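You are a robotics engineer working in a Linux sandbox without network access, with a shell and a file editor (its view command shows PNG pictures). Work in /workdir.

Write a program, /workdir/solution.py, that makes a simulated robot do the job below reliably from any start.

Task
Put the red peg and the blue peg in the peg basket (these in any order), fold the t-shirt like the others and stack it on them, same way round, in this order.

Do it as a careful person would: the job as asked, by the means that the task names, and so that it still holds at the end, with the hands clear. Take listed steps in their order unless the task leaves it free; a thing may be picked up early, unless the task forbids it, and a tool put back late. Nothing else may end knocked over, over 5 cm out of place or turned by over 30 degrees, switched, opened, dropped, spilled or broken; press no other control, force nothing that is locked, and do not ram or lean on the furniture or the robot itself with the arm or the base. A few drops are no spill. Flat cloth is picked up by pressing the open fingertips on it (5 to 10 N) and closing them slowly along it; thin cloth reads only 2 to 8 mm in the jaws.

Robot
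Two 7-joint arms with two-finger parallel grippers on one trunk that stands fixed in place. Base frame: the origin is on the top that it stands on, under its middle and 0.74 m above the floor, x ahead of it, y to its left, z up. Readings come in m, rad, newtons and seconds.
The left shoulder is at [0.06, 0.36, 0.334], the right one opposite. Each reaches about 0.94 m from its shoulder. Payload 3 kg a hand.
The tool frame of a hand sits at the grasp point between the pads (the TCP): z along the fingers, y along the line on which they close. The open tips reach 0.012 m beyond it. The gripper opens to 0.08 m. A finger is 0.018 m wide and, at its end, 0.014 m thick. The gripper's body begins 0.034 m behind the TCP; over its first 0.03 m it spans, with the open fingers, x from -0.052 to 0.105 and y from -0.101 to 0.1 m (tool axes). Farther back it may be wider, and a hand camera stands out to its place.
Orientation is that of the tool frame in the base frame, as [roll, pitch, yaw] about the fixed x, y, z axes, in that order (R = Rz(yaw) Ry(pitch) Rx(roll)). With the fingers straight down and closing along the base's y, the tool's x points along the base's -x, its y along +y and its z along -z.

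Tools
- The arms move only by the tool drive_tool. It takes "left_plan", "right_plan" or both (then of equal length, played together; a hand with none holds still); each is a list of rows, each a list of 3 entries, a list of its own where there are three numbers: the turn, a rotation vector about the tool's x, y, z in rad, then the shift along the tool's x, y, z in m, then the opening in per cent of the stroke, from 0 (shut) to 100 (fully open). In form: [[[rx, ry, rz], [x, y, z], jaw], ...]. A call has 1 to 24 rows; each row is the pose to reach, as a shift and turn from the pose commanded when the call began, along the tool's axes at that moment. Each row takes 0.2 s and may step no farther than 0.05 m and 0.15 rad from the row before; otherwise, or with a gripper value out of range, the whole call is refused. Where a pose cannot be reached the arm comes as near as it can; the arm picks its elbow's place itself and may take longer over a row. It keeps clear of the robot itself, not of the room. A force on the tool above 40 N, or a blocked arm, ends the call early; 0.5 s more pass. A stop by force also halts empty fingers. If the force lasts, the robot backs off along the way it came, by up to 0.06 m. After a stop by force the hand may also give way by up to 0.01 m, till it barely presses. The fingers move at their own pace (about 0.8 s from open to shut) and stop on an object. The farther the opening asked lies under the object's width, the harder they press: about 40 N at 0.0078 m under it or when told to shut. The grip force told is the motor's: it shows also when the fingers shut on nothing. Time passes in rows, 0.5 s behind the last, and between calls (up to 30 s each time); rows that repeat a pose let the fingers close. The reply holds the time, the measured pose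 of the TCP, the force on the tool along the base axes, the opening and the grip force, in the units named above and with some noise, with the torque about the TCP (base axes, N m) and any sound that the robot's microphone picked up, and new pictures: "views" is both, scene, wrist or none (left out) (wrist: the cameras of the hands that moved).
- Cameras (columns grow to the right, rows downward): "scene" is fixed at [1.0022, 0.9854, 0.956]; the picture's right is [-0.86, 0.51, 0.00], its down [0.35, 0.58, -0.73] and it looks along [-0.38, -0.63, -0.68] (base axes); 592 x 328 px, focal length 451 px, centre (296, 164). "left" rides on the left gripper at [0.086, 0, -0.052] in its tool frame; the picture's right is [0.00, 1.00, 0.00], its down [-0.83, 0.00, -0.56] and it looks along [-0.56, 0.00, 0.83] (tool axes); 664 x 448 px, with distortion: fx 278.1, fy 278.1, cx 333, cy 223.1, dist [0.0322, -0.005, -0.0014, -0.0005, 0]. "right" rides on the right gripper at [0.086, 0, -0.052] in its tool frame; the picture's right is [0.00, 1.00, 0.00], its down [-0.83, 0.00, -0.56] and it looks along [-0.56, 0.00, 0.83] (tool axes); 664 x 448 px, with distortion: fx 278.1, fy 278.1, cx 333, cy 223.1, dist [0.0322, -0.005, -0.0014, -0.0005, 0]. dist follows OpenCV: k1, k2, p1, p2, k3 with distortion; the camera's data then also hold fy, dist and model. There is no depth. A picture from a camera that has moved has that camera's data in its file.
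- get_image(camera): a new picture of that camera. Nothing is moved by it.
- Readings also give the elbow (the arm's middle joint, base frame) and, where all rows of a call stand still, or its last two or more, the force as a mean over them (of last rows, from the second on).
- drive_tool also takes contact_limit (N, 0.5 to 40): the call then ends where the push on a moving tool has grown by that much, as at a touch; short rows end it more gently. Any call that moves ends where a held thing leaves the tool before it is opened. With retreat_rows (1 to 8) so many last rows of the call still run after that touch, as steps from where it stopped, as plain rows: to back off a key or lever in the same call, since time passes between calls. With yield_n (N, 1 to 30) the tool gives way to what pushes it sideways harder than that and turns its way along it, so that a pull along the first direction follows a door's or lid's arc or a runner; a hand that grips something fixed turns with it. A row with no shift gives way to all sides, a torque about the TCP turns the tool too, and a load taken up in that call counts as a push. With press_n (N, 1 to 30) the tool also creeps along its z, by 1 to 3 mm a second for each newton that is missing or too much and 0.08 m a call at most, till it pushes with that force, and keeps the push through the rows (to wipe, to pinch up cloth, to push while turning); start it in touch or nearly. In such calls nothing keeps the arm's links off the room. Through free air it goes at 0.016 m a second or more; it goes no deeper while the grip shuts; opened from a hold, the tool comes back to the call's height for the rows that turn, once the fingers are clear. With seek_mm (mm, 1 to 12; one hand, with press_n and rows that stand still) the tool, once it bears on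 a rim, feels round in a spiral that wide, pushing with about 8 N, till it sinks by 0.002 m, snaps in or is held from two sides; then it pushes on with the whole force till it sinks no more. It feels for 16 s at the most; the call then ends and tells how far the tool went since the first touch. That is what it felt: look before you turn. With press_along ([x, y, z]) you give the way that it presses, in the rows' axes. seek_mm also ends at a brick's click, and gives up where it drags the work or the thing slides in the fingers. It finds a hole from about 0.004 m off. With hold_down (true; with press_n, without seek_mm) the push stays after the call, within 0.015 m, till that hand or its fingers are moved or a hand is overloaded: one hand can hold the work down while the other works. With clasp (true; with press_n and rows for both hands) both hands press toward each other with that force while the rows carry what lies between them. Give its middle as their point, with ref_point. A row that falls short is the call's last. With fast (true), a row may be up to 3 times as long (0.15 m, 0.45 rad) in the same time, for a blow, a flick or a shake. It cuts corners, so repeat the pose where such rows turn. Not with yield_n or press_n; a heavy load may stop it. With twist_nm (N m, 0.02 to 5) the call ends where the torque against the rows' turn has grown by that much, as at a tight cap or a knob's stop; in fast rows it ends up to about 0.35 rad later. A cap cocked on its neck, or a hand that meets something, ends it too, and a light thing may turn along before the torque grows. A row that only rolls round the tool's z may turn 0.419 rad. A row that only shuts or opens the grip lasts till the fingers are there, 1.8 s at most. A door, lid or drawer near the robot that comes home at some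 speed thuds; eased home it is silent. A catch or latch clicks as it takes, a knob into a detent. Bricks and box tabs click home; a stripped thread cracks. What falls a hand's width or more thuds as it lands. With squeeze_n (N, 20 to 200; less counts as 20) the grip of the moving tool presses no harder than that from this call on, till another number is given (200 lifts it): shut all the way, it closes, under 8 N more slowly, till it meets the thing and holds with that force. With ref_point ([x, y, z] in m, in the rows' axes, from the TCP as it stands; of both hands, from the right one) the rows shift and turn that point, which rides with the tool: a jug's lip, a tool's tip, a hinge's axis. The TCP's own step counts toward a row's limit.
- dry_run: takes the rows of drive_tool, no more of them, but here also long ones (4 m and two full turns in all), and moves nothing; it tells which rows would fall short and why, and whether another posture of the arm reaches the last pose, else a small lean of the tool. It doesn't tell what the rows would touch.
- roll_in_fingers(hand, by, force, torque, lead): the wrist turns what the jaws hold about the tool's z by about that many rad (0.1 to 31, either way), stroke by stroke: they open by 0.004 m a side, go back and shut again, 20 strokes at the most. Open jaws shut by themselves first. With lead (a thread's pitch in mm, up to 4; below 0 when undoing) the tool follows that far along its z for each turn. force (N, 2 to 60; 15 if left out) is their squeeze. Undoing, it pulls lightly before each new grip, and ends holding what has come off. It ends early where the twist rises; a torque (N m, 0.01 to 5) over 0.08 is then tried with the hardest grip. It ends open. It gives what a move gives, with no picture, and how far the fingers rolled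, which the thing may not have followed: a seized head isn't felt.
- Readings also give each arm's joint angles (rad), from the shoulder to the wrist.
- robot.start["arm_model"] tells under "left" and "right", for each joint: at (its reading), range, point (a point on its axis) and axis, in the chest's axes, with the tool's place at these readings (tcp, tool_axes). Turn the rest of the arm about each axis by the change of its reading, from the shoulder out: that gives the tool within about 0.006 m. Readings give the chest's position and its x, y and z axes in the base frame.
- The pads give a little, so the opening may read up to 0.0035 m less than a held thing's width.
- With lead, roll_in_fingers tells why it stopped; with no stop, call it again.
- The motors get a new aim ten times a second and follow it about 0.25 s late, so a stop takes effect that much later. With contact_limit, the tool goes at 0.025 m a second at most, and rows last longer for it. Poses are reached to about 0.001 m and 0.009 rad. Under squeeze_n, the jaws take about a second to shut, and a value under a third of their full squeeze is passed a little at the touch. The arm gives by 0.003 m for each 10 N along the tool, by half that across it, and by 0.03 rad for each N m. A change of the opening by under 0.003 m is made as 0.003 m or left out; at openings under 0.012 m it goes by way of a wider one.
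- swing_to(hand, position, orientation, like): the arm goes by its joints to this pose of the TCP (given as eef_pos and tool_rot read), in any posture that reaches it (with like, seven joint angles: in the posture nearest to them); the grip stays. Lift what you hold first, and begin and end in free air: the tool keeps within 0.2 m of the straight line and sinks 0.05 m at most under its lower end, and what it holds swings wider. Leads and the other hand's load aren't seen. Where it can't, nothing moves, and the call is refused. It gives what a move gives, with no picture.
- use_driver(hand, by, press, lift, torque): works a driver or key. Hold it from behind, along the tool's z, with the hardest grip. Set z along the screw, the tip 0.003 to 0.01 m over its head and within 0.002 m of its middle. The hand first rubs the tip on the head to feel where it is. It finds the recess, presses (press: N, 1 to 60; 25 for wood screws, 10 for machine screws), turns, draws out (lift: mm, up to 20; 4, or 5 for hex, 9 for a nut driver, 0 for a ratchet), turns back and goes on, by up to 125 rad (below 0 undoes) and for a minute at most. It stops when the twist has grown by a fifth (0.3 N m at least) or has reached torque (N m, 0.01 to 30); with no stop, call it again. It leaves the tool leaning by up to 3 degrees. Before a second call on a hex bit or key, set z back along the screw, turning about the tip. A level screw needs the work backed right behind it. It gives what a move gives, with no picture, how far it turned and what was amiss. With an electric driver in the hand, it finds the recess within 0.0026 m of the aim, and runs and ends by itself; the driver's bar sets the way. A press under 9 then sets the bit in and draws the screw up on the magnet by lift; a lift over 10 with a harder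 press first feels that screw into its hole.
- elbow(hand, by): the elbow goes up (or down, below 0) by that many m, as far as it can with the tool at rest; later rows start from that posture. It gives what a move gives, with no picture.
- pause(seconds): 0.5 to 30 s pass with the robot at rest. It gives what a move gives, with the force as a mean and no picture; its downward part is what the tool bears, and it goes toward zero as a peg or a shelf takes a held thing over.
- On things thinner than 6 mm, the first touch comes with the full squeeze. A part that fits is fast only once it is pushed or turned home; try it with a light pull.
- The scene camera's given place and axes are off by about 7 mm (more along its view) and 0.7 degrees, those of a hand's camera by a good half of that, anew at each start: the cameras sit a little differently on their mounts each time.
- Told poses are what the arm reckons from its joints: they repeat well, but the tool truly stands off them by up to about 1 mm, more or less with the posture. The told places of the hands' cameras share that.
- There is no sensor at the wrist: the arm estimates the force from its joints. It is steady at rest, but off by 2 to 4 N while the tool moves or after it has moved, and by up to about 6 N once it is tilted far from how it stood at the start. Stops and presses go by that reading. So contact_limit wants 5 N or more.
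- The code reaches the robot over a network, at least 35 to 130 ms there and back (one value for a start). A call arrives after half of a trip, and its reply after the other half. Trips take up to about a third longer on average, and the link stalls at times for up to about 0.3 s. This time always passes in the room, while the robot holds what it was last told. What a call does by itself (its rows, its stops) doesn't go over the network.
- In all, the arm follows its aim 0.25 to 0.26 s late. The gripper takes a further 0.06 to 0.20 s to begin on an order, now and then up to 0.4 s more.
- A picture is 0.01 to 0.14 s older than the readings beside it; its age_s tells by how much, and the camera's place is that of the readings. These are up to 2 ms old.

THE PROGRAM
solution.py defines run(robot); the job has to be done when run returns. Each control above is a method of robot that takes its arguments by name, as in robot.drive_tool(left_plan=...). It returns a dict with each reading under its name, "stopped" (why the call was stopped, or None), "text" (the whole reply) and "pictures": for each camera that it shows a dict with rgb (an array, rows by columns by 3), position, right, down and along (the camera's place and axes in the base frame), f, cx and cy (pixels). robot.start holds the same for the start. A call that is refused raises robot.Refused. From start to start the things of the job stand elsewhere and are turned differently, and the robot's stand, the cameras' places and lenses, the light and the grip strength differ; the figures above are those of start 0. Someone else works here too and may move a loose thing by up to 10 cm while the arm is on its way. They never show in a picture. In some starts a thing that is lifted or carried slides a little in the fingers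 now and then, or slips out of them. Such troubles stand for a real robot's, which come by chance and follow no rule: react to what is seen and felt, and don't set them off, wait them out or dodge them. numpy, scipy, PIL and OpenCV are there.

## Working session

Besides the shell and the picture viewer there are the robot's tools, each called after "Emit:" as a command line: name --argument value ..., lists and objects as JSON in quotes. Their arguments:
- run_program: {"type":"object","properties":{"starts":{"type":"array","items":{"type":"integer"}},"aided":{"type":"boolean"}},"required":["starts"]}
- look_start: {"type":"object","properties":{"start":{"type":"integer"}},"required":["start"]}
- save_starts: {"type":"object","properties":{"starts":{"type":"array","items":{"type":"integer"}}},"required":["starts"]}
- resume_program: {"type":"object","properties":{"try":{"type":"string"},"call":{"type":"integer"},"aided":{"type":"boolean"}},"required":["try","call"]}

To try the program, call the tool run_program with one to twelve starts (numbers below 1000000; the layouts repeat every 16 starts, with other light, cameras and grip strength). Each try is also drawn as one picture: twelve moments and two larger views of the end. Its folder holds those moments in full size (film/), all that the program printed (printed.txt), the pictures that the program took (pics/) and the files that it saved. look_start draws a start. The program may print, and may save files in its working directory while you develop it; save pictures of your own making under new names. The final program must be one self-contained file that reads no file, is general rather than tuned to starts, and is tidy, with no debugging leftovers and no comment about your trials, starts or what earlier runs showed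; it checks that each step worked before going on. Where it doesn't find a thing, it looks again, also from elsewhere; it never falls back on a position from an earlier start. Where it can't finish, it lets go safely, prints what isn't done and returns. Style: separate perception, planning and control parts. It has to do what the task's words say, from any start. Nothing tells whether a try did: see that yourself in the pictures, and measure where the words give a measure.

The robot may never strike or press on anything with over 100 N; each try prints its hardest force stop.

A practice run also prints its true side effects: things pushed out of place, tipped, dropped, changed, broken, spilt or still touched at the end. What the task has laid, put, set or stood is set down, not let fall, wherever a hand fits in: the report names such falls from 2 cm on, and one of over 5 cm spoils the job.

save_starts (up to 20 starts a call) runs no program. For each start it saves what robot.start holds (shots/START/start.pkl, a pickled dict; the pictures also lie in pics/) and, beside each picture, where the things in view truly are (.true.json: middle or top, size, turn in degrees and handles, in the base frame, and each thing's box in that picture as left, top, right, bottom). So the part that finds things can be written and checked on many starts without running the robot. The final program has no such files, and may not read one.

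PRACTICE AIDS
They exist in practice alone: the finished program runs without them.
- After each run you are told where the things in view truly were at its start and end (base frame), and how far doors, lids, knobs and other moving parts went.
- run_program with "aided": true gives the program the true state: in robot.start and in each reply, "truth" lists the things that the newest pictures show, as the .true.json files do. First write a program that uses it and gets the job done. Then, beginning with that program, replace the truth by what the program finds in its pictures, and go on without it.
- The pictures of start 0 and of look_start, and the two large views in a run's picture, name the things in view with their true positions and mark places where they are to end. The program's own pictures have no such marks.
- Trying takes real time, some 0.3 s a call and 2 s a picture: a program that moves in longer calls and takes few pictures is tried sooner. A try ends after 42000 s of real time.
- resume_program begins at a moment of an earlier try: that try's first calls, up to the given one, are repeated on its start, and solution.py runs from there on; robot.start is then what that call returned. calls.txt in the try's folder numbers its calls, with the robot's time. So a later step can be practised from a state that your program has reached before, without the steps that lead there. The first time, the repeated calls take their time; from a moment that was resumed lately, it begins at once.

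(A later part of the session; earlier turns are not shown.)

View /workdir/view/a.png

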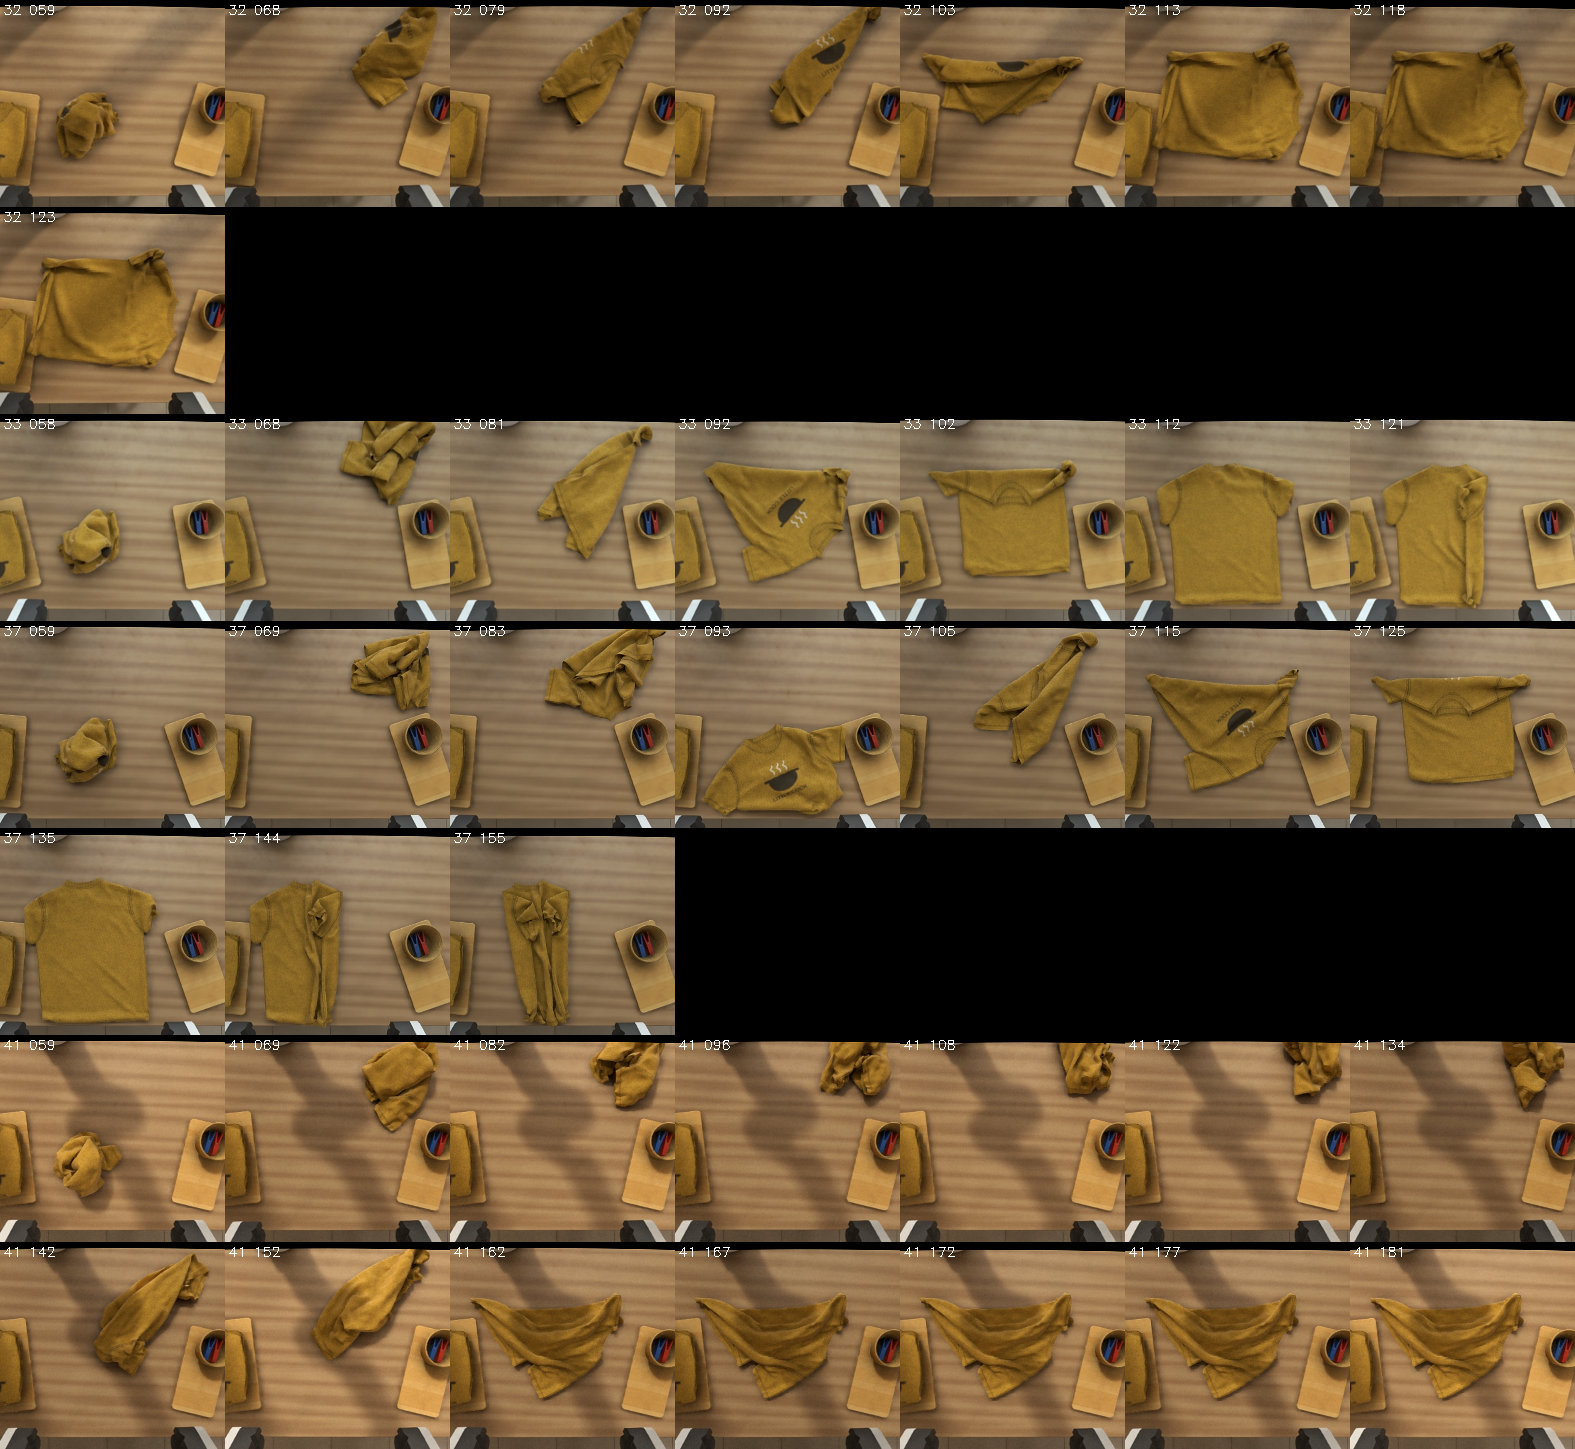

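```bash
cd /workdir; wc -l src/*.py dev/*.py; cat src/a_geometry.py src/b_perception.py
```

```text
   85 src/a_geometry.py
  283 src/b_perception.py
  163 src/c_planning.py
  140 src/d_control.py
  373 src/e_job.py
  125 dev/base.py
  113 dev/ctl.py
   18 dev/e1.py
   14 dev/e2.py
    9 dev/e3.py
   17 dev/e4.py
   29 dev/e5.py
    9 dev/e6.py
   85 dev/e7.py
   30 dev/e8.py
   17 dev/lib.py
   16 dev/log.py
   38 dev/mock.py
   12 dev/pics.py
   43 dev/r1.py
   18 dev/reach.py
   12 dev/strip.py
   14 dev/tops.py
    7 dev/var.py
   47 dev/vis.py
 1717 total
"""Put two pegs in their basket, fold a t-shirt and stack it on the folded ones.

Everything is reckoned in the table frame: u runs along the table's front edge from the pile to
the peg tray, v from that edge toward the robot, z up from the table top.
"""
from dataclasses import dataclass, field, replace

import cv2
import numpy as np
from scipy import ndimage, optimize, signal
from scipy.spatial.transform import Rotation

# ======================================================================================
# Geometry and sizes (m, rad)
# ======================================================================================

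BASE_TO_TABLE = Rotation.from_euler("z", -np.pi / 4).as_matrix()
HANDS = ("left", "right")
SHOULDER = {"left": BASE_TO_TABLE @ [0.06, 0.36, 0.334], "right": BASE_TO_TABLE @ [0.06, -0.36, 0.334]}
FRONT_EDGE = -0.46
OPEN = 0.08

HEM_WIDTH, SHIRT_LENGTH = 0.345, 0.465
FOLDED_WIDTH, FOLDED_LENGTH = 0.215, 0.244
PILE_TOP = 0.051
BASKET_RADIUS, BASKET_RIM, BASKET_FLOOR = 0.057, 0.056, 0.015
PEG_MIDDLE = 0.019


def vec(*values):
    return np.array(values, float)


def at(place, z):
    return vec(place[0], place[1], z)


def norm(vector):
    return float(np.linalg.norm(vector))


def unit(vector):
    return np.asarray(vector, float) / (norm(vector) + 1e-12)


def heading(vector):
    return float(np.arctan2(vector[1], vector[0]))


def direction(angle):
    return vec(np.cos(angle), np.sin(angle))


def perp(vector):
    return vec(-vector[1], vector[0])


def wrap(angle):
    return (angle + np.pi) % (2 * np.pi) - np.pi


@dataclass
class Frame:
    """Level axes of a garment: a runs toward the collar, b to the right of that."""
    origin: np.ndarray
    angle: float

    @property
    def along(self):
        return direction(self.angle)

    @property
    def across(self):
        return -perp(self.along)

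    def place(self, a, b):
        return self.origin + np.multiply.outer(a, self.along) + np.multiply.outer(b, self.across)

    def local(self, places):
        return (places - self.origin) @ self.along, (places - self.origin) @ self.across

    def corners(self, length, width):
        return self.place(vec(-1, -1, 1, 1) * length / 2, vec(-1, 1, 1, -1) * width / 2)


# ======================================================================================
# Perception
# ======================================================================================

class TopView:
    """A camera picture resampled onto a level plane at a given height."""

    def __init__(self, picture, height, box=(-0.2, 1.06, -0.56, 0.22), cell=0.002):
        self.picture, self.height, self.cell = picture, height, cell
        self.corner = vec(box[0], box[2])
        self.places = np.dstack(np.meshgrid(np.arange(box[0], box[1], cell), np.arange(box[2], box[3], cell)))
        self.eye = BASE_TO_TABLE @ picture["position"]
        rgb, self.seen = self._resample(self.places)
        self.red, self.green, self.blue = np.log(cv2.GaussianBlur(rgb, (0, 0), 0.8) + 4).transpose(2, 0, 1)
        wood_yellow, wood_red = self._wood_colour()
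        self.yellowness = self.green - self.blue - wood_yellow
        self.redness = self.red - self.green - wood_red

    def _resample(self, places):
        pic = self.picture
        rays = np.dstack([places, np.full(places.shape[:2], self.height)]) - self.eye
        x, y, z = (rays @ (BASE_TO_TABLE @ pic[axis]) for axis in ("right", "down", "along"))
        x, y = x / np.maximum(z, 1e-3), y / np.maximum(z, 1e-3)
        k1, k2, p1, p2, k3 = pic["dist"] if pic.get("dist") is not None else np.zeros(5)
        r2 = np.minimum(x * x + y * y, 4.0)
        gain = 1 + r2 * (k1 + r2 * (k2 + r2 * k3))
        col = pic["cx"] + pic["f"] * (x * gain + 2 * p1 * x * y + p2 * (r2 + 2 * x * x))
        row = pic["cy"] + pic.get("fy", pic["f"]) * (y * gain + p1 * (r2 + 2 * y * y) + 2 * p2 * x * y)
        rows, cols = pic["rgb"].shape[:2]
        seen = (z > 0.01) & (col > 1) & (col < cols - 2) & (row > 1) & (row < rows - 2)
        col, row = (np.where(seen, c, -9).astype(np.float32) for c in (col, row))
        return cv2.remap(pic["rgb"].astype(np.float32), col, row, cv2.INTER_LINEAR), seen

    def _wood_colour(self):
        """Colour ratios of the bare table in this picture, which carry the camera's colour cast."""
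        table = np.dstack(np.meshgrid(np.arange(0.05, 1.0, 0.01), np.arange(FRONT_EDGE + 0.02, 0.12, 0.01)))
        rgb, seen = self._resample(table)
        red, green, blue = np.log(rgb[seen] + 4).T
        warm = (green - blue > 0.15) & (red - green > 0.08)
        if warm.sum() < 20:
            return 0.4, 0.25
        wood = warm & (green - blue < np.percentile((green - blue)[warm], 15) + 0.2)
        return np.median((green - blue)[wood]), np.median((red - green)[wood])

    def cells(self, places):
        return np.round((np.asarray(places) - self.corner) / self.cell).astype(np.int32)

    def sample(self, mask, places):
        col, row = np.moveaxis(self.cells(places), -1, 0)
        inside = (col >= 0) & (col < mask.shape[1]) & (row >= 0) & (row < mask.shape[0])
        return mask[np.where(inside, row, 0), np.where(inside, col, 0)] & inside

    def silhouette(self, footprint, top):
        """The cells that an upright body with this footprint covers in the picture."""
        layers = [self.eye[:2] + (footprint - self.eye[:2]) * (self.eye[2] - self.height) / (self.eye[2] - z)
                  for z in (0.0, top)]
        mask = np.zeros(self.seen.shape, np.uint8)
        return cv2.fillConvexPoly(mask, cv2.convexHull(self.cells(np.vstack(layers))), 1) > 0

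    def blobs(self, mask, least_area):
        labels, count = ndimage.label(mask)
        areas = np.bincount(labels.ravel(), minlength=count + 1)[1:] * self.cell ** 2
        return [labels == i + 1 for i in np.argsort(-areas) if areas[i] >= least_area]

    def disc(self, radius):
        return cv2.getStructuringElement(cv2.MORPH_ELLIPSE, (2 * int(round(radius / self.cell)) + 1,) * 2)

    def opened(self, mask, radius):
        return cv2.morphologyEx(mask.astype(np.uint8), cv2.MORPH_OPEN, self.disc(radius)) > 0

    def closed(self, mask, radius):
        return cv2.morphologyEx(mask.astype(np.uint8), cv2.MORPH_CLOSE, self.disc(radius)) > 0

    def cloth(self):
        return self.opened(self.seen & (self.yellowness > 0.46) & (self.redness < 0.3), 0.004)


@dataclass
class Peg:
    place: np.ndarray
    axis: float


def peg_patches(picture, colour, least_area):
    view = TopView(picture, PEG_MIDDLE, box=(0.3, 1.06, -0.52, 0.2), cell=0.0012)
    if colour == "red":
        mask = (view.redness > 0.42) & (view.yellowness < 0.25)
    else:
        mask = (view.redness < -0.4) & (view.yellowness < -0.55)
    return [view.places[blob] for blob in view.blobs(view.closed(mask & view.seen, 0.005), least_area)]


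def peg_lies_in(picture, colour, basket):
    patches = peg_patches(picture, colour, 1e-4)
    return bool(patches) and norm(patches[0].mean(0) - basket) < BASKET_RADIUS - 0.015


def find_peg(picture, colour):
    for places in peg_patches(picture, colour, 2.5e-4):
        axis = np.linalg.eigh(np.cov(places.T))[1][:, 1]
        frame = Frame(places.mean(0), heading(axis))
        a, b = frame.local(places)
        if 0.045 < np.ptp(a) < 0.1 and np.ptp(b) < 0.045:
            return Peg(frame.place((a.min() + a.max()) / 2, 0.0), frame.angle)
    return None


def find_basket(picture):
    """The centre of the basket's rim: the place round which edges form a circle of its size."""
    view = TopView(picture, BASKET_RIM, box=(0.5, 1.06, -0.5, 0.14), cell=0.0015)
    edges = 0
    for channel in (view.green, view.yellowness):
        smooth = cv2.GaussianBlur(channel.astype(np.float32), (0, 0), 1.0)
        slope = np.gradient(smooth, axis=1) + 1j * np.gradient(smooth, axis=0)
        edges = edges + slope ** 2
    edges = edges / (np.abs(edges) + 0.012 ** 2) * ndimage.binary_erosion(view.seen, iterations=5)
    steps = np.arange(-45, 46) * view.cell
    offsets = steps[None, :] + 1j * steps[:, None]
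    ring = np.exp(-0.5 * ((np.abs(offsets) - (BASKET_RADIUS - 0.004)) / 0.003) ** 2)
    score = signal.fftconvolve(edges, ring * np.exp(-2j * np.angle(offsets)) / ring.sum(), mode="same").real
    best = np.unravel_index(np.argmax(score), score.shape)
    if score[best] < 0.5:
        return None
    weights = np.maximum(score - 0.8 * score[best], 0) * (np.linalg.norm(view.places - view.places[best], axis=2) < 0.01)
    return np.tensordot(weights, view.places, 2) / weights.sum()


def camera_axes(picture):
    return np.column_stack([picture[axis] for axis in ("right", "down", "along")])


def remounted(picture, mount):
    """The picture with its camera shifted by mount[:3] and turned by mount[3:], in the camera's axes."""
    axes = camera_axes(picture)
    right, down, along = (axes @ Rotation.from_rotvec(mount[3:]).as_matrix()).T
    return dict(picture, position=picture["position"] + axes @ mount[:3], right=right, down=down, along=along)


def fit_mount(sightings):
    """How a camera sits on its mount, from lists of (picture, point seen), one list for each landmark."""
    def moved(picture, point, mount):
        true = remounted(picture, mount)
        ray = camera_axes(true) @ camera_axes(picture).T @ (BASE_TO_TABLE.T @ point - picture["position"])
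        return (true["position"] + ray * (point[2] - true["position"][2]) / ray[2])[:2]

    def errors(scaled):
        mount = scaled * spread
        places = [np.array([moved(*sighting, mount) for sighting in landmark]) for landmark in sightings if landmark]
        scatter = np.concatenate([(group - np.median(group, axis=0)).ravel() for group in places] + [[]]) / 0.001
        return np.concatenate([scaled, np.sign(scatter) * np.sqrt(9 * np.log1p(scatter ** 2 / 9))])

    spread = np.repeat([0.003, 0.006], 3)
    return optimize.least_squares(errors, np.zeros(6)).x * spread


class Outline:
    """A piece of cloth as it lies, seen from above."""

    def __init__(self, view, piece):
        self.view = view
        self.mask = ndimage.binary_fill_holes(piece)
        cloth = piece & view.cloth()
        self.places = view.places[self.mask]
        self.area = len(self.places) * view.cell ** 2
        self.centre = self.places.mean(0)
        contour = max(cv2.findContours(self.mask.astype(np.uint8), cv2.RETR_EXTERNAL, cv2.CHAIN_APPROX_NONE)[0], key=len)
        self.border = ndimage.gaussian_filter1d(view.corner + contour[:, 0] * view.cell, 1.5, axis=0, mode="wrap")
        dark = self.mask & (view.yellowness < 0.25) & (view.green < np.median(view.green[cloth]) - 0.45)
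        prints = view.blobs(view.opened(dark, 0.006), 0.0012)
        self.print_place = view.places[prints[0]].mean(0) if prints else None

    def covers(self, places):
        return self.view.sample(self.mask, places)

    def near(self, place, radius):
        return self.places[np.linalg.norm(self.places - place, axis=1) < radius]

    def thickest_place(self):
        depth = ndimage.distance_transform_edt(self.mask)
        return self.view.places[np.unravel_index(np.argmax(depth), depth.shape)]

    def farthest(self, way):
        return self.border[np.argmax(self.border @ way)]

    def ends(self):
        """The two points of the outline that lie farthest apart."""
        hull = cv2.convexHull(self.border.astype(np.float32))[:, 0].astype(float)
        gaps = np.linalg.norm(hull[:, None] - hull[None], axis=2)
        first, second = np.unravel_index(np.argmax(gaps), gaps.shape)
        return hull[first], hull[second]

    def inward(self, place, radius=0.035):
        """The way into the cloth from a point on its border."""
        return unit(self.near(place, radius).mean(0) - place)

    def sides(self, frame, a_from, a_to):
        """Where the cloth ends on the left and on the right (b), typically, within a band of a."""
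        a, b = frame.local(self.places)
        rows = [b[np.abs(a - level) < 0.002] for level in np.arange(a_from, a_to, 0.005)]
        rows = [(row.min(), row.max()) for row in rows if len(row)]
        return np.median(rows, axis=0) if rows else np.zeros(2)

    def extent(self, frame, b_from, b_to):
        """Where the cloth begins and ends (a), typically, within a band of b."""
        return self.sides(Frame(frame.origin, frame.angle + np.pi / 2), -b_to, -b_from)

    def box(self, collar_way):
        """The smallest rectangle round the cloth, its a axis toward collar_way: frame, length, width."""
        centre, _, degrees = cv2.minAreaRect(self.border.astype(np.float32))
        angle = max(np.radians(degrees + 90 * np.arange(4)), key=lambda x: direction(x) @ collar_way)
        frame = Frame(vec(*centre), wrap(angle))
        a, b = frame.local(self.border)
        return frame, np.ptp(a), np.ptp(b)


def find_pile(picture):
    """The frame of the folded shirts: their middle, with a toward the collars."""
    view = TopView(picture, PILE_TOP - 0.004, box=(-0.25, 0.45, -0.54, 0.04))
    for blob in view.blobs(view.closed(view.cloth(), 0.006), 0.025):
        pile = Outline(view, blob)
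        if pile.print_place is not None:
            frame, length, width = pile.box(pile.centre - pile.print_place)
            if abs(length - FOLDED_LENGTH) < 0.035 and abs(width - FOLDED_WIDTH) < 0.035:
                return frame
    return None


def find_shirt(picture, pile, basket, height=0.004):
    """The loose shirt: the yellow cloth that is neither the pile nor the basket."""
    view = TopView(picture, height)
    rim = basket + (BASKET_RADIUS + 0.01) * direction(np.linspace(0, 2 * np.pi, 24)).T
    others = view.silhouette(rim, BASKET_RIM)
    others |= view.silhouette(pile.corners(FOLDED_LENGTH + 0.025, FOLDED_WIDTH + 0.025), PILE_TOP)
    cloth = view.opened(view.cloth() & ~others, 0.004)
    pieces = view.blobs(view.closed(cloth, 0.012), 0.008)
    return Outline(view, pieces[0]) if pieces else None


def find_hem(shirt):
    """The straight edge of the hem's length with square corners: its frame, and the misfit (0 to 1)."""
    a, b = np.meshgrid(np.arange(-0.042, 0.15, 0.006), np.arange(-0.219, 0.22, 0.006))
    model = (a > 0) & (np.abs(b) < HEM_WIDTH / 2)
    soft = cv2.GaussianBlur(shirt.mask.astype(np.float32), (0, 0), 2)

    def misfit(guess):
        col, row = np.moveaxis((Frame(guess[:2], guess[2]).place(a, b) - shirt.view.corner) / shirt.view.cell, -1, 0)
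        seen = cv2.remap(soft, col.astype(np.float32), row.astype(np.float32), cv2.INTER_LINEAR)
        return np.abs(seen - model).sum() / model.sum()

    corners = cv2.approxPolyDP(shirt.border.astype(np.float32), 0.012, True)[:, 0].astype(float)
    guesses = [vec(*(p + q) / 2, heading(perp(q - p))) for p in corners for q in corners if 0.25 < norm(q - p) < 0.4]
    fits = [optimize.minimize(misfit, guess, method="Nelder-Mead",
                              options=dict(initial_simplex=guess + np.vstack([np.zeros(3), np.diag([0.01, 0.01, 0.06])]),
                                           xatol=5e-4, fatol=1e-3))
            for guess in sorted(guesses, key=misfit)[:3]]
    if not fits:
        return None, 1.0
    best = min(fits, key=lambda fit: fit.fun)
    return Frame(best.x[:2], wrap(best.x[2])), float(best.fun)


def faces_up(shirt, hem):
    """Whether the chest print shows where the hem says it would."""
    if shirt.print_place is None:
        return False
    a, b = hem.local(shirt.print_place)
    return 0.2 < a < 0.3 and abs(b) < 0.06


def unevenness(shirt, hem):
    """By how much the body of the shirt falls short, at worst, of lying fully open."""
    widths = [np.ptp(shirt.sides(hem, a, a + 0.05)) for a in (0.02, 0.1, 0.18)]
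    bands = ((-0.13, -0.09, 0.432), (-0.07, -0.04, 0.455), (0.04, 0.07, 0.455), (0.09, 0.13, 0.432))
    return max(HEM_WIDTH - 0.005 - min(widths), *(top - shirt.extent(hem, b0, b1)[1] for b0, b1, top in bands))


def flap_corners(shirt, held):
    """The corner that hung lowest between two held points, and the held end that is farther from it."""
    ends = [shirt.farthest(way) for way in (unit(held[0] - held[1]), unit(held[1] - held[0]))]
    tip = shirt.farthest(vec(0, -1))
    return tip, max(ends, key=lambda end: norm(end - tip))
```

```bash
cd /workdir; cat src/c_planning.py src/d_control.py
```

```text
# ======================================================================================
# Planning
# ======================================================================================

TWIST_MIDDLE = {"left": -np.pi / 4, "right": np.pi / 4}
TWIST_RANGE = 2.6
HAND_UNDERSIDE = np.array([(x, y, -0.037) for x in (-0.035, 0.0, 0.035) for y in np.linspace(-0.101, 0.101, 9)]
                          + [(x, y, -0.034) for x in (-0.052, 0.07, 0.105) for y in (-0.03, 0.03)])


@dataclass
class Pose:
    """A hand: its TCP, the way its camera looks (yaw), the way its fingers lean, and its opening."""
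    point: np.ndarray
    yaw: float
    lean: np.ndarray = field(default_factory=lambda: np.zeros(2))
    jaw: float = OPEN

    @property
    def place(self):
        return self.point[:2]

    def axes(self):
        c, s = direction(self.yaw)
        tilt = Rotation.from_rotvec([self.lean[1], -self.lean[0], 0]).as_matrix()
        return tilt @ np.array([[-c, -s, 0], [-s, c, 0], [0, 0, -1.0]])

    def toward(self, goal, part):
        return Pose(self.point + (goal.point - self.point) * part, self.yaw + (goal.yaw - self.yaw) * part,
                    self.lean + (goal.lean - self.lean) * part, goal.jaw)

    def but(self, **changes):
        return replace(self, **changes)

    def at_height(self, z):
        return self.but(point=at(self.point, z))

    def above(self, z):
        return self.at_height(max(z, self.point[2]))

    def shifted(self, way, dz=0.0):
        return self.but(point=self.point + at(way, dz))


def azimuth(hand, place):
    return heading(place[:2] - SHOULDER[hand][:2])


def easy_yaw(hand, place):
    """The yaw that puts the wrist's last joint in the middle of its range."""
    return azimuth(hand, place) + TWIST_MIDDLE[hand]


def unwrapped(hand, place, yaw):
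    return easy_yaw(hand, place) + wrap(yaw - easy_yaw(hand, place))


def stretch(hand, point, outward_lean):
    """The distance from shoulder to wrist with the fingers leaning that much away from the shoulder."""
    offset = point - SHOULDER[hand]
    c, s = direction(outward_lean)
    return float(np.hypot(norm(offset[:2]) - 0.21 * s - 0.088 * c, offset[2] + 0.21 * c - 0.088 * s))


def reaching(hand, point, yaw, jaw=0.0):
    """A pose in the air that leans outward no more than the arm's length asks."""
    lean = next((t for t in np.arange(0, 1.3, 0.02) if stretch(hand, point, t) <= 0.68), 1.3)
    middle = easy_yaw(hand, point)
    return Pose(point, float(np.clip(yaw, middle - TWIST_RANGE, middle + TWIST_RANGE)),
                lean * direction(azimuth(hand, point)), jaw)


def viewpoint(place, height, yaw=-np.pi / 2):
    """The pose in which the hand's camera looks straight down on a place."""
    pose = Pose(np.zeros(3), yaw, -0.597 * direction(yaw))
    return pose.but(point=at(place, height) - pose.axes() @ [0.086, 0, -0.052])


SURVEY = viewpoint(vec(0.46, -0.27), 0.55)
RIGHT_REST = Pose(vec(0.1, -0.6, 0.3), -np.pi / 4)
RIGHT_AWAY = Pose(vec(-0.1, -0.7, 0.35), -np.pi / 4)
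HOMES = {"left": (SURVEY, [0.5, 0.4, 0.0, 1.1, 0.0, 2.2, 0.0]),
         "right": (RIGHT_REST, [0.0, -0.3, 0.0, 2.5, 0.0, 1.0, 0.0])}
PILE_VIEWS = [viewpoint(vec(0.14, -0.25), 0.45), viewpoint(vec(0.2, -0.3), 0.55), viewpoint(vec(0.08, -0.3), 0.4)]
TRAY_VIEWS = [viewpoint(vec(0.76, -0.26), 0.33), viewpoint(vec(0.7, -0.3), 0.48), viewpoint(vec(0.7, -0.05), 0.45)]
TURNED_VIEWS = [viewpoint(vec(0.66, -0.2), 0.52, 0.6), viewpoint(vec(0.76, -0.22), 0.26, 0.7)]
LINE_LAY = [vec(0.38, -0.34, 0.58), vec(0.73, 0.075, 0.06), vec(0.76, 0.11, 0.035)]
HEM_LINE = -0.44


@dataclass
class Room:
    """What stands on the table and is to be kept clear of."""
    pile: Frame
    basket: np.ndarray

    @property
    def middle(self):
        """The u at which the shirt is spread, between the pile and the basket."""
        pile_end = self.pile.corners(FOLDED_LENGTH, FOLDED_WIDTH)[:, 0].max()
        return float(np.clip(pile_end + 0.22, 0.44, 0.47))

    def clearance(self, pose):
        points = pose.point + HAND_UNDERSIDE @ pose.axes().T
        places = points[:, :2]
        a, b = self.pile.local(places)
        tops = np.where((np.abs(a) < FOLDED_LENGTH / 2 + 0.012) & (np.abs(b) < FOLDED_WIDTH / 2 + 0.012), PILE_TOP, 0.0)
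        tops[np.linalg.norm(places - self.basket, axis=1) < BASKET_RADIUS + 0.012] = BASKET_RIM
        tops[np.linalg.norm(places, axis=1) < 0.075] = 1.0
        tops[np.linalg.norm(places - SHOULDER["left"][:2], axis=1) < 0.13] = 1.0
        return float((points[:, 2] - tops).min())

    def pinch_pose(self, hand, place, closing, jaw, yaw_near=None, freedom=np.pi / 2):
        """A pose with both fingertips on the table, closing as nearly along `closing` as reach and room allow."""
        yaw_near = easy_yaw(hand, place) if yaw_near is None else yaw_near
        outward = direction(azimuth(hand, place))
        yaws = [(turn, unwrapped(hand, place, heading(closing) + side + turn))
                for turn in np.linspace(-freedom, freedom, 9) for side in (-np.pi / 2, np.pi / 2)]
        options = [(2 * abs(turn) + 0.3 * abs(yaw - yaw_near) + 2 * abs(tilt) + 4 * abs(roll), yaw, tilt, roll)
                   for turn, yaw in yaws if abs(yaw - easy_yaw(hand, place)) < TWIST_RANGE
                   for tilt in np.linspace(-0.6, 0.6, 25) for roll in (0.0, -0.05, 0.05, -0.1, 0.1)]
        for _, yaw, tilt, roll in sorted(options):
            pose = Pose(at(place, 0.0125 * np.cos(tilt) + 0.007 * abs(np.sin(tilt)) + 0.01 * abs(roll)), yaw,
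                        tilt * direction(yaw) + roll * perp(direction(yaw)), jaw)
            if stretch(hand, pose.point, pose.lean @ outward) < 0.705 and self.clearance(pose) > 0.001:
                return pose
        return None


def share_out(first, second):
    """Which hand takes which of two places, so that the arms do not cross."""
    if (first - second) @ vec(1, 1) < 0:
        first, second = second, first
    return {"left": first, "right": second}


def line_of(grips):
    """Middle, heading (from the right hand to the left) and length of the line between two grips."""
    across = grips["left"].place - grips["right"].place
    return grips["right"].place + across / 2, heading(across), norm(across)


def carry_line(grips, stations):
    """Paths on which two hands keep their distance through stations of (u, v, z, heading)."""
    middle, start, span = line_of(grips)
    stations = np.array([(*middle, 0.06, start), *stations], float)
    steps = [stations[0]]
    for here, there in zip(stations, stations[1:]):
        count = int(abs(there[3] - here[3]) / 0.4) + 1
        steps += [here + (there - here) * (k + 1) / count for k in range(count)]
    return {hand: [reaching(hand, at(step[:2] + sign * span / 2 * direction(step[3]), step[2]),
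                            grips[hand].yaw + step[3] - start) for step in steps]
            for hand, sign in zip(HANDS, (1, -1))}


def fold_arc(grip, travel, rise, end_height, count):
    """The path on which a pinched edge is laid over by `travel`."""
    angles = np.linspace(0, np.pi, count + 1)[1:]
    heights = grip.point[2] + (end_height - grip.point[2]) * angles / np.pi + rise * norm(travel) / 2 * np.sin(angles)
    return [grip.but(point=at(grip.place + travel * (1 - np.cos(angle)) / 2, z), jaw=0.0)
            for angle, z in zip(angles, heights)]


# ======================================================================================
# Control
# ======================================================================================

class Setback(Exception):
    """A step did not work out; the things have to be looked at anew."""


class Arms:
    """The robot's two hands, driven in the table frame."""

    def __init__(self, robot):
        self.robot = robot
        self.readings = dict(robot.start)
        self.jaw = {hand: 0.0 if self.readings[hand + "_finger_force"] > 5 else min(OPEN, self.opening(hand))
                    for hand in HANDS}
        self.mount = np.zeros(6)

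    def call(self, control, **arguments):
        try:
            reply = getattr(self.robot, control)(**arguments)
        except self.robot.Refused as refusal:
            raise Setback(f"{control} was refused: {refusal}")
        self.readings.update(reply)
        return reply

    def opening(self, hand):
        return self.readings[hand + "_opening"]

    def push(self, hand):
        """The upward force on the hand."""
        return self.readings[hand + "_ft_force"][2]

    def holds(self, hand):
        return self.jaw[hand] == 0 and self.opening(hand) > 0.0006

    def pose(self, hand):
        point = BASE_TO_TABLE @ self.readings[hand + "_eef_pos"]
        axes = BASE_TO_TABLE @ Rotation.from_euler("xyz", self.readings[hand + "_tool_rot"]).as_matrix()
        lean = unit(axes[:2, 2]) * np.arccos(np.clip(-axes[2, 2], -1, 1))
        upright_x = Rotation.from_rotvec([-lean[1], lean[0], 0]).apply(axes[:, 0])
        return Pose(point, unwrapped(hand, point, heading(-upright_x)), lean, self.jaw[hand])

    def play(self, rows, **options):
        """Drive the hands through equally long lists of poses, one pose a row."""
        total = len(next(iter(rows.values())))
        size = int(np.ceil(total / np.ceil(total / 24)))
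        for first in range(0, total, size):
            plans = {}
            for hand, poses in rows.items():
                origin = poses[first - 1] if first else self.pose(hand)
                back = origin.axes().T
                plans[hand + "_plan"] = [[Rotation.from_matrix(back @ pose.axes()).as_rotvec().tolist(),
                                          (back @ (pose.point - origin.point)).tolist(),
                                          float(np.clip(100 * pose.jaw / OPEN, 0, 100))]
                                         for pose in poses[first:first + size]]
                self.jaw[hand] = poses[first:first + size][-1].jaw
            stopped = self.call("drive_tool", **plans, **options)["stopped"]
            if stopped:
                raise Setback(stopped)
            for hand, poses in rows.items():
                if norm(self.pose(hand).point - poses[first:first + size][-1].point) > 0.025:
                    raise Setback(f"the {hand} hand fell short of its goal")

    def move(self, paths, step=0.046, **options):
        """Drive the hands together in straight lines through their lists of poses."""
        here = {hand: self.pose(hand) for hand in paths}
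        rows = {hand: [] for hand in paths}
        for leg in range(max(map(len, paths.values()))):
            there = {hand: path[min(leg, len(path) - 1)] for hand, path in paths.items()}
            count = int(np.ceil(max(max(norm(there[hand].point - here[hand].point) / step,
                                        np.hypot(there[hand].yaw - here[hand].yaw,
                                                 norm(there[hand].lean - here[hand].lean)) / 0.13)
                                    for hand in paths) + 1e-6))
            for hand in paths:
                rows[hand] += [here[hand].toward(there[hand], (k + 1) / count) for k in range(count)]
            here = there
        self.play(rows, **options)

    def grip(self, hands, jaw, **options):
        self.play({hand: [self.pose(hand).but(jaw=jaw)] for hand in hands}, **options)

    def pinch(self, grips, hover=0.14):
        """Press the open fingertips on the cloth and close them; fails if a hand comes up empty."""
        if any(grip is None for grip in grips.values()):
            raise Setback("the cloth is out of reach")
        margin = 0.008
        self.move({hand: [self.pose(hand).above(hover), grip.at_height(hover), grip.shifted((0, 0), 0.025)]
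                   for hand, grip in grips.items()})
        unloaded = {hand: self.push(hand) for hand in grips}
        self.move({hand: [grip.shifted((0, 0), margin)] for hand, grip in grips.items()}, step=0.01)
        rows = {}
        for hand in grips:
            load = self.push(hand) - unloaded[hand]
            depth = margin if load < 4 else np.clip((12 - load) * 0.0003, -0.004, margin)
            pressed = self.pose(hand).shifted((0, 0), -depth)
            rows[hand] = [pressed, pressed, pressed.but(jaw=0.0)]
        self.play(rows)
        self.check_hold(grips)

    def check_hold(self, hands):
        for hand in hands:
            if not self.holds(hand):
                raise Setback(f"the {hand} hand holds nothing")

    def carry(self, paths, **options):
        self.move(paths, **options)
        self.check_hold(paths)

    def go_home(self):
        """Both hands rise and go to their resting poses, the arms to their upright postures."""
        paths = {hand: [self.pose(hand).above(0.14), HOMES[hand][0]] for hand in HANDS}
        try:
            self.move(paths)
        except Setback:
            for hand in ("right", "left"):
                self.move({hand: [self.pose(hand).above(0.2), HOMES[hand][0]]})
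        for hand, (pose, upright) in HOMES.items():
            joints = self.readings[hand + "_joint angles"]
            if max(abs(joints[2]), abs(joints[4])) > 0.6:
                self.call("swing_to", hand=hand, position=(BASE_TO_TABLE.T @ pose.point).tolist(), like=upright,
                          orientation=Rotation.from_matrix(BASE_TO_TABLE.T @ pose.axes()).as_euler("xyz").tolist())

    def touch_down(self, hand, pose):
        """Go slowly to a pose; tells whether the hand got there without meeting anything."""
        try:
            self.move({hand: [pose]}, step=0.01, contact_limit=10)
        except Setback:
            return False
        return True

    def picture(self):
        """A new picture of the left hand's camera."""
        return remounted(self.call("get_image", camera="left")["pictures"]["left"], self.mount)

    def look_from(self, pose):
        self.move({"left": [self.pose("left").above(0.16), pose]})
        return self.picture()
```

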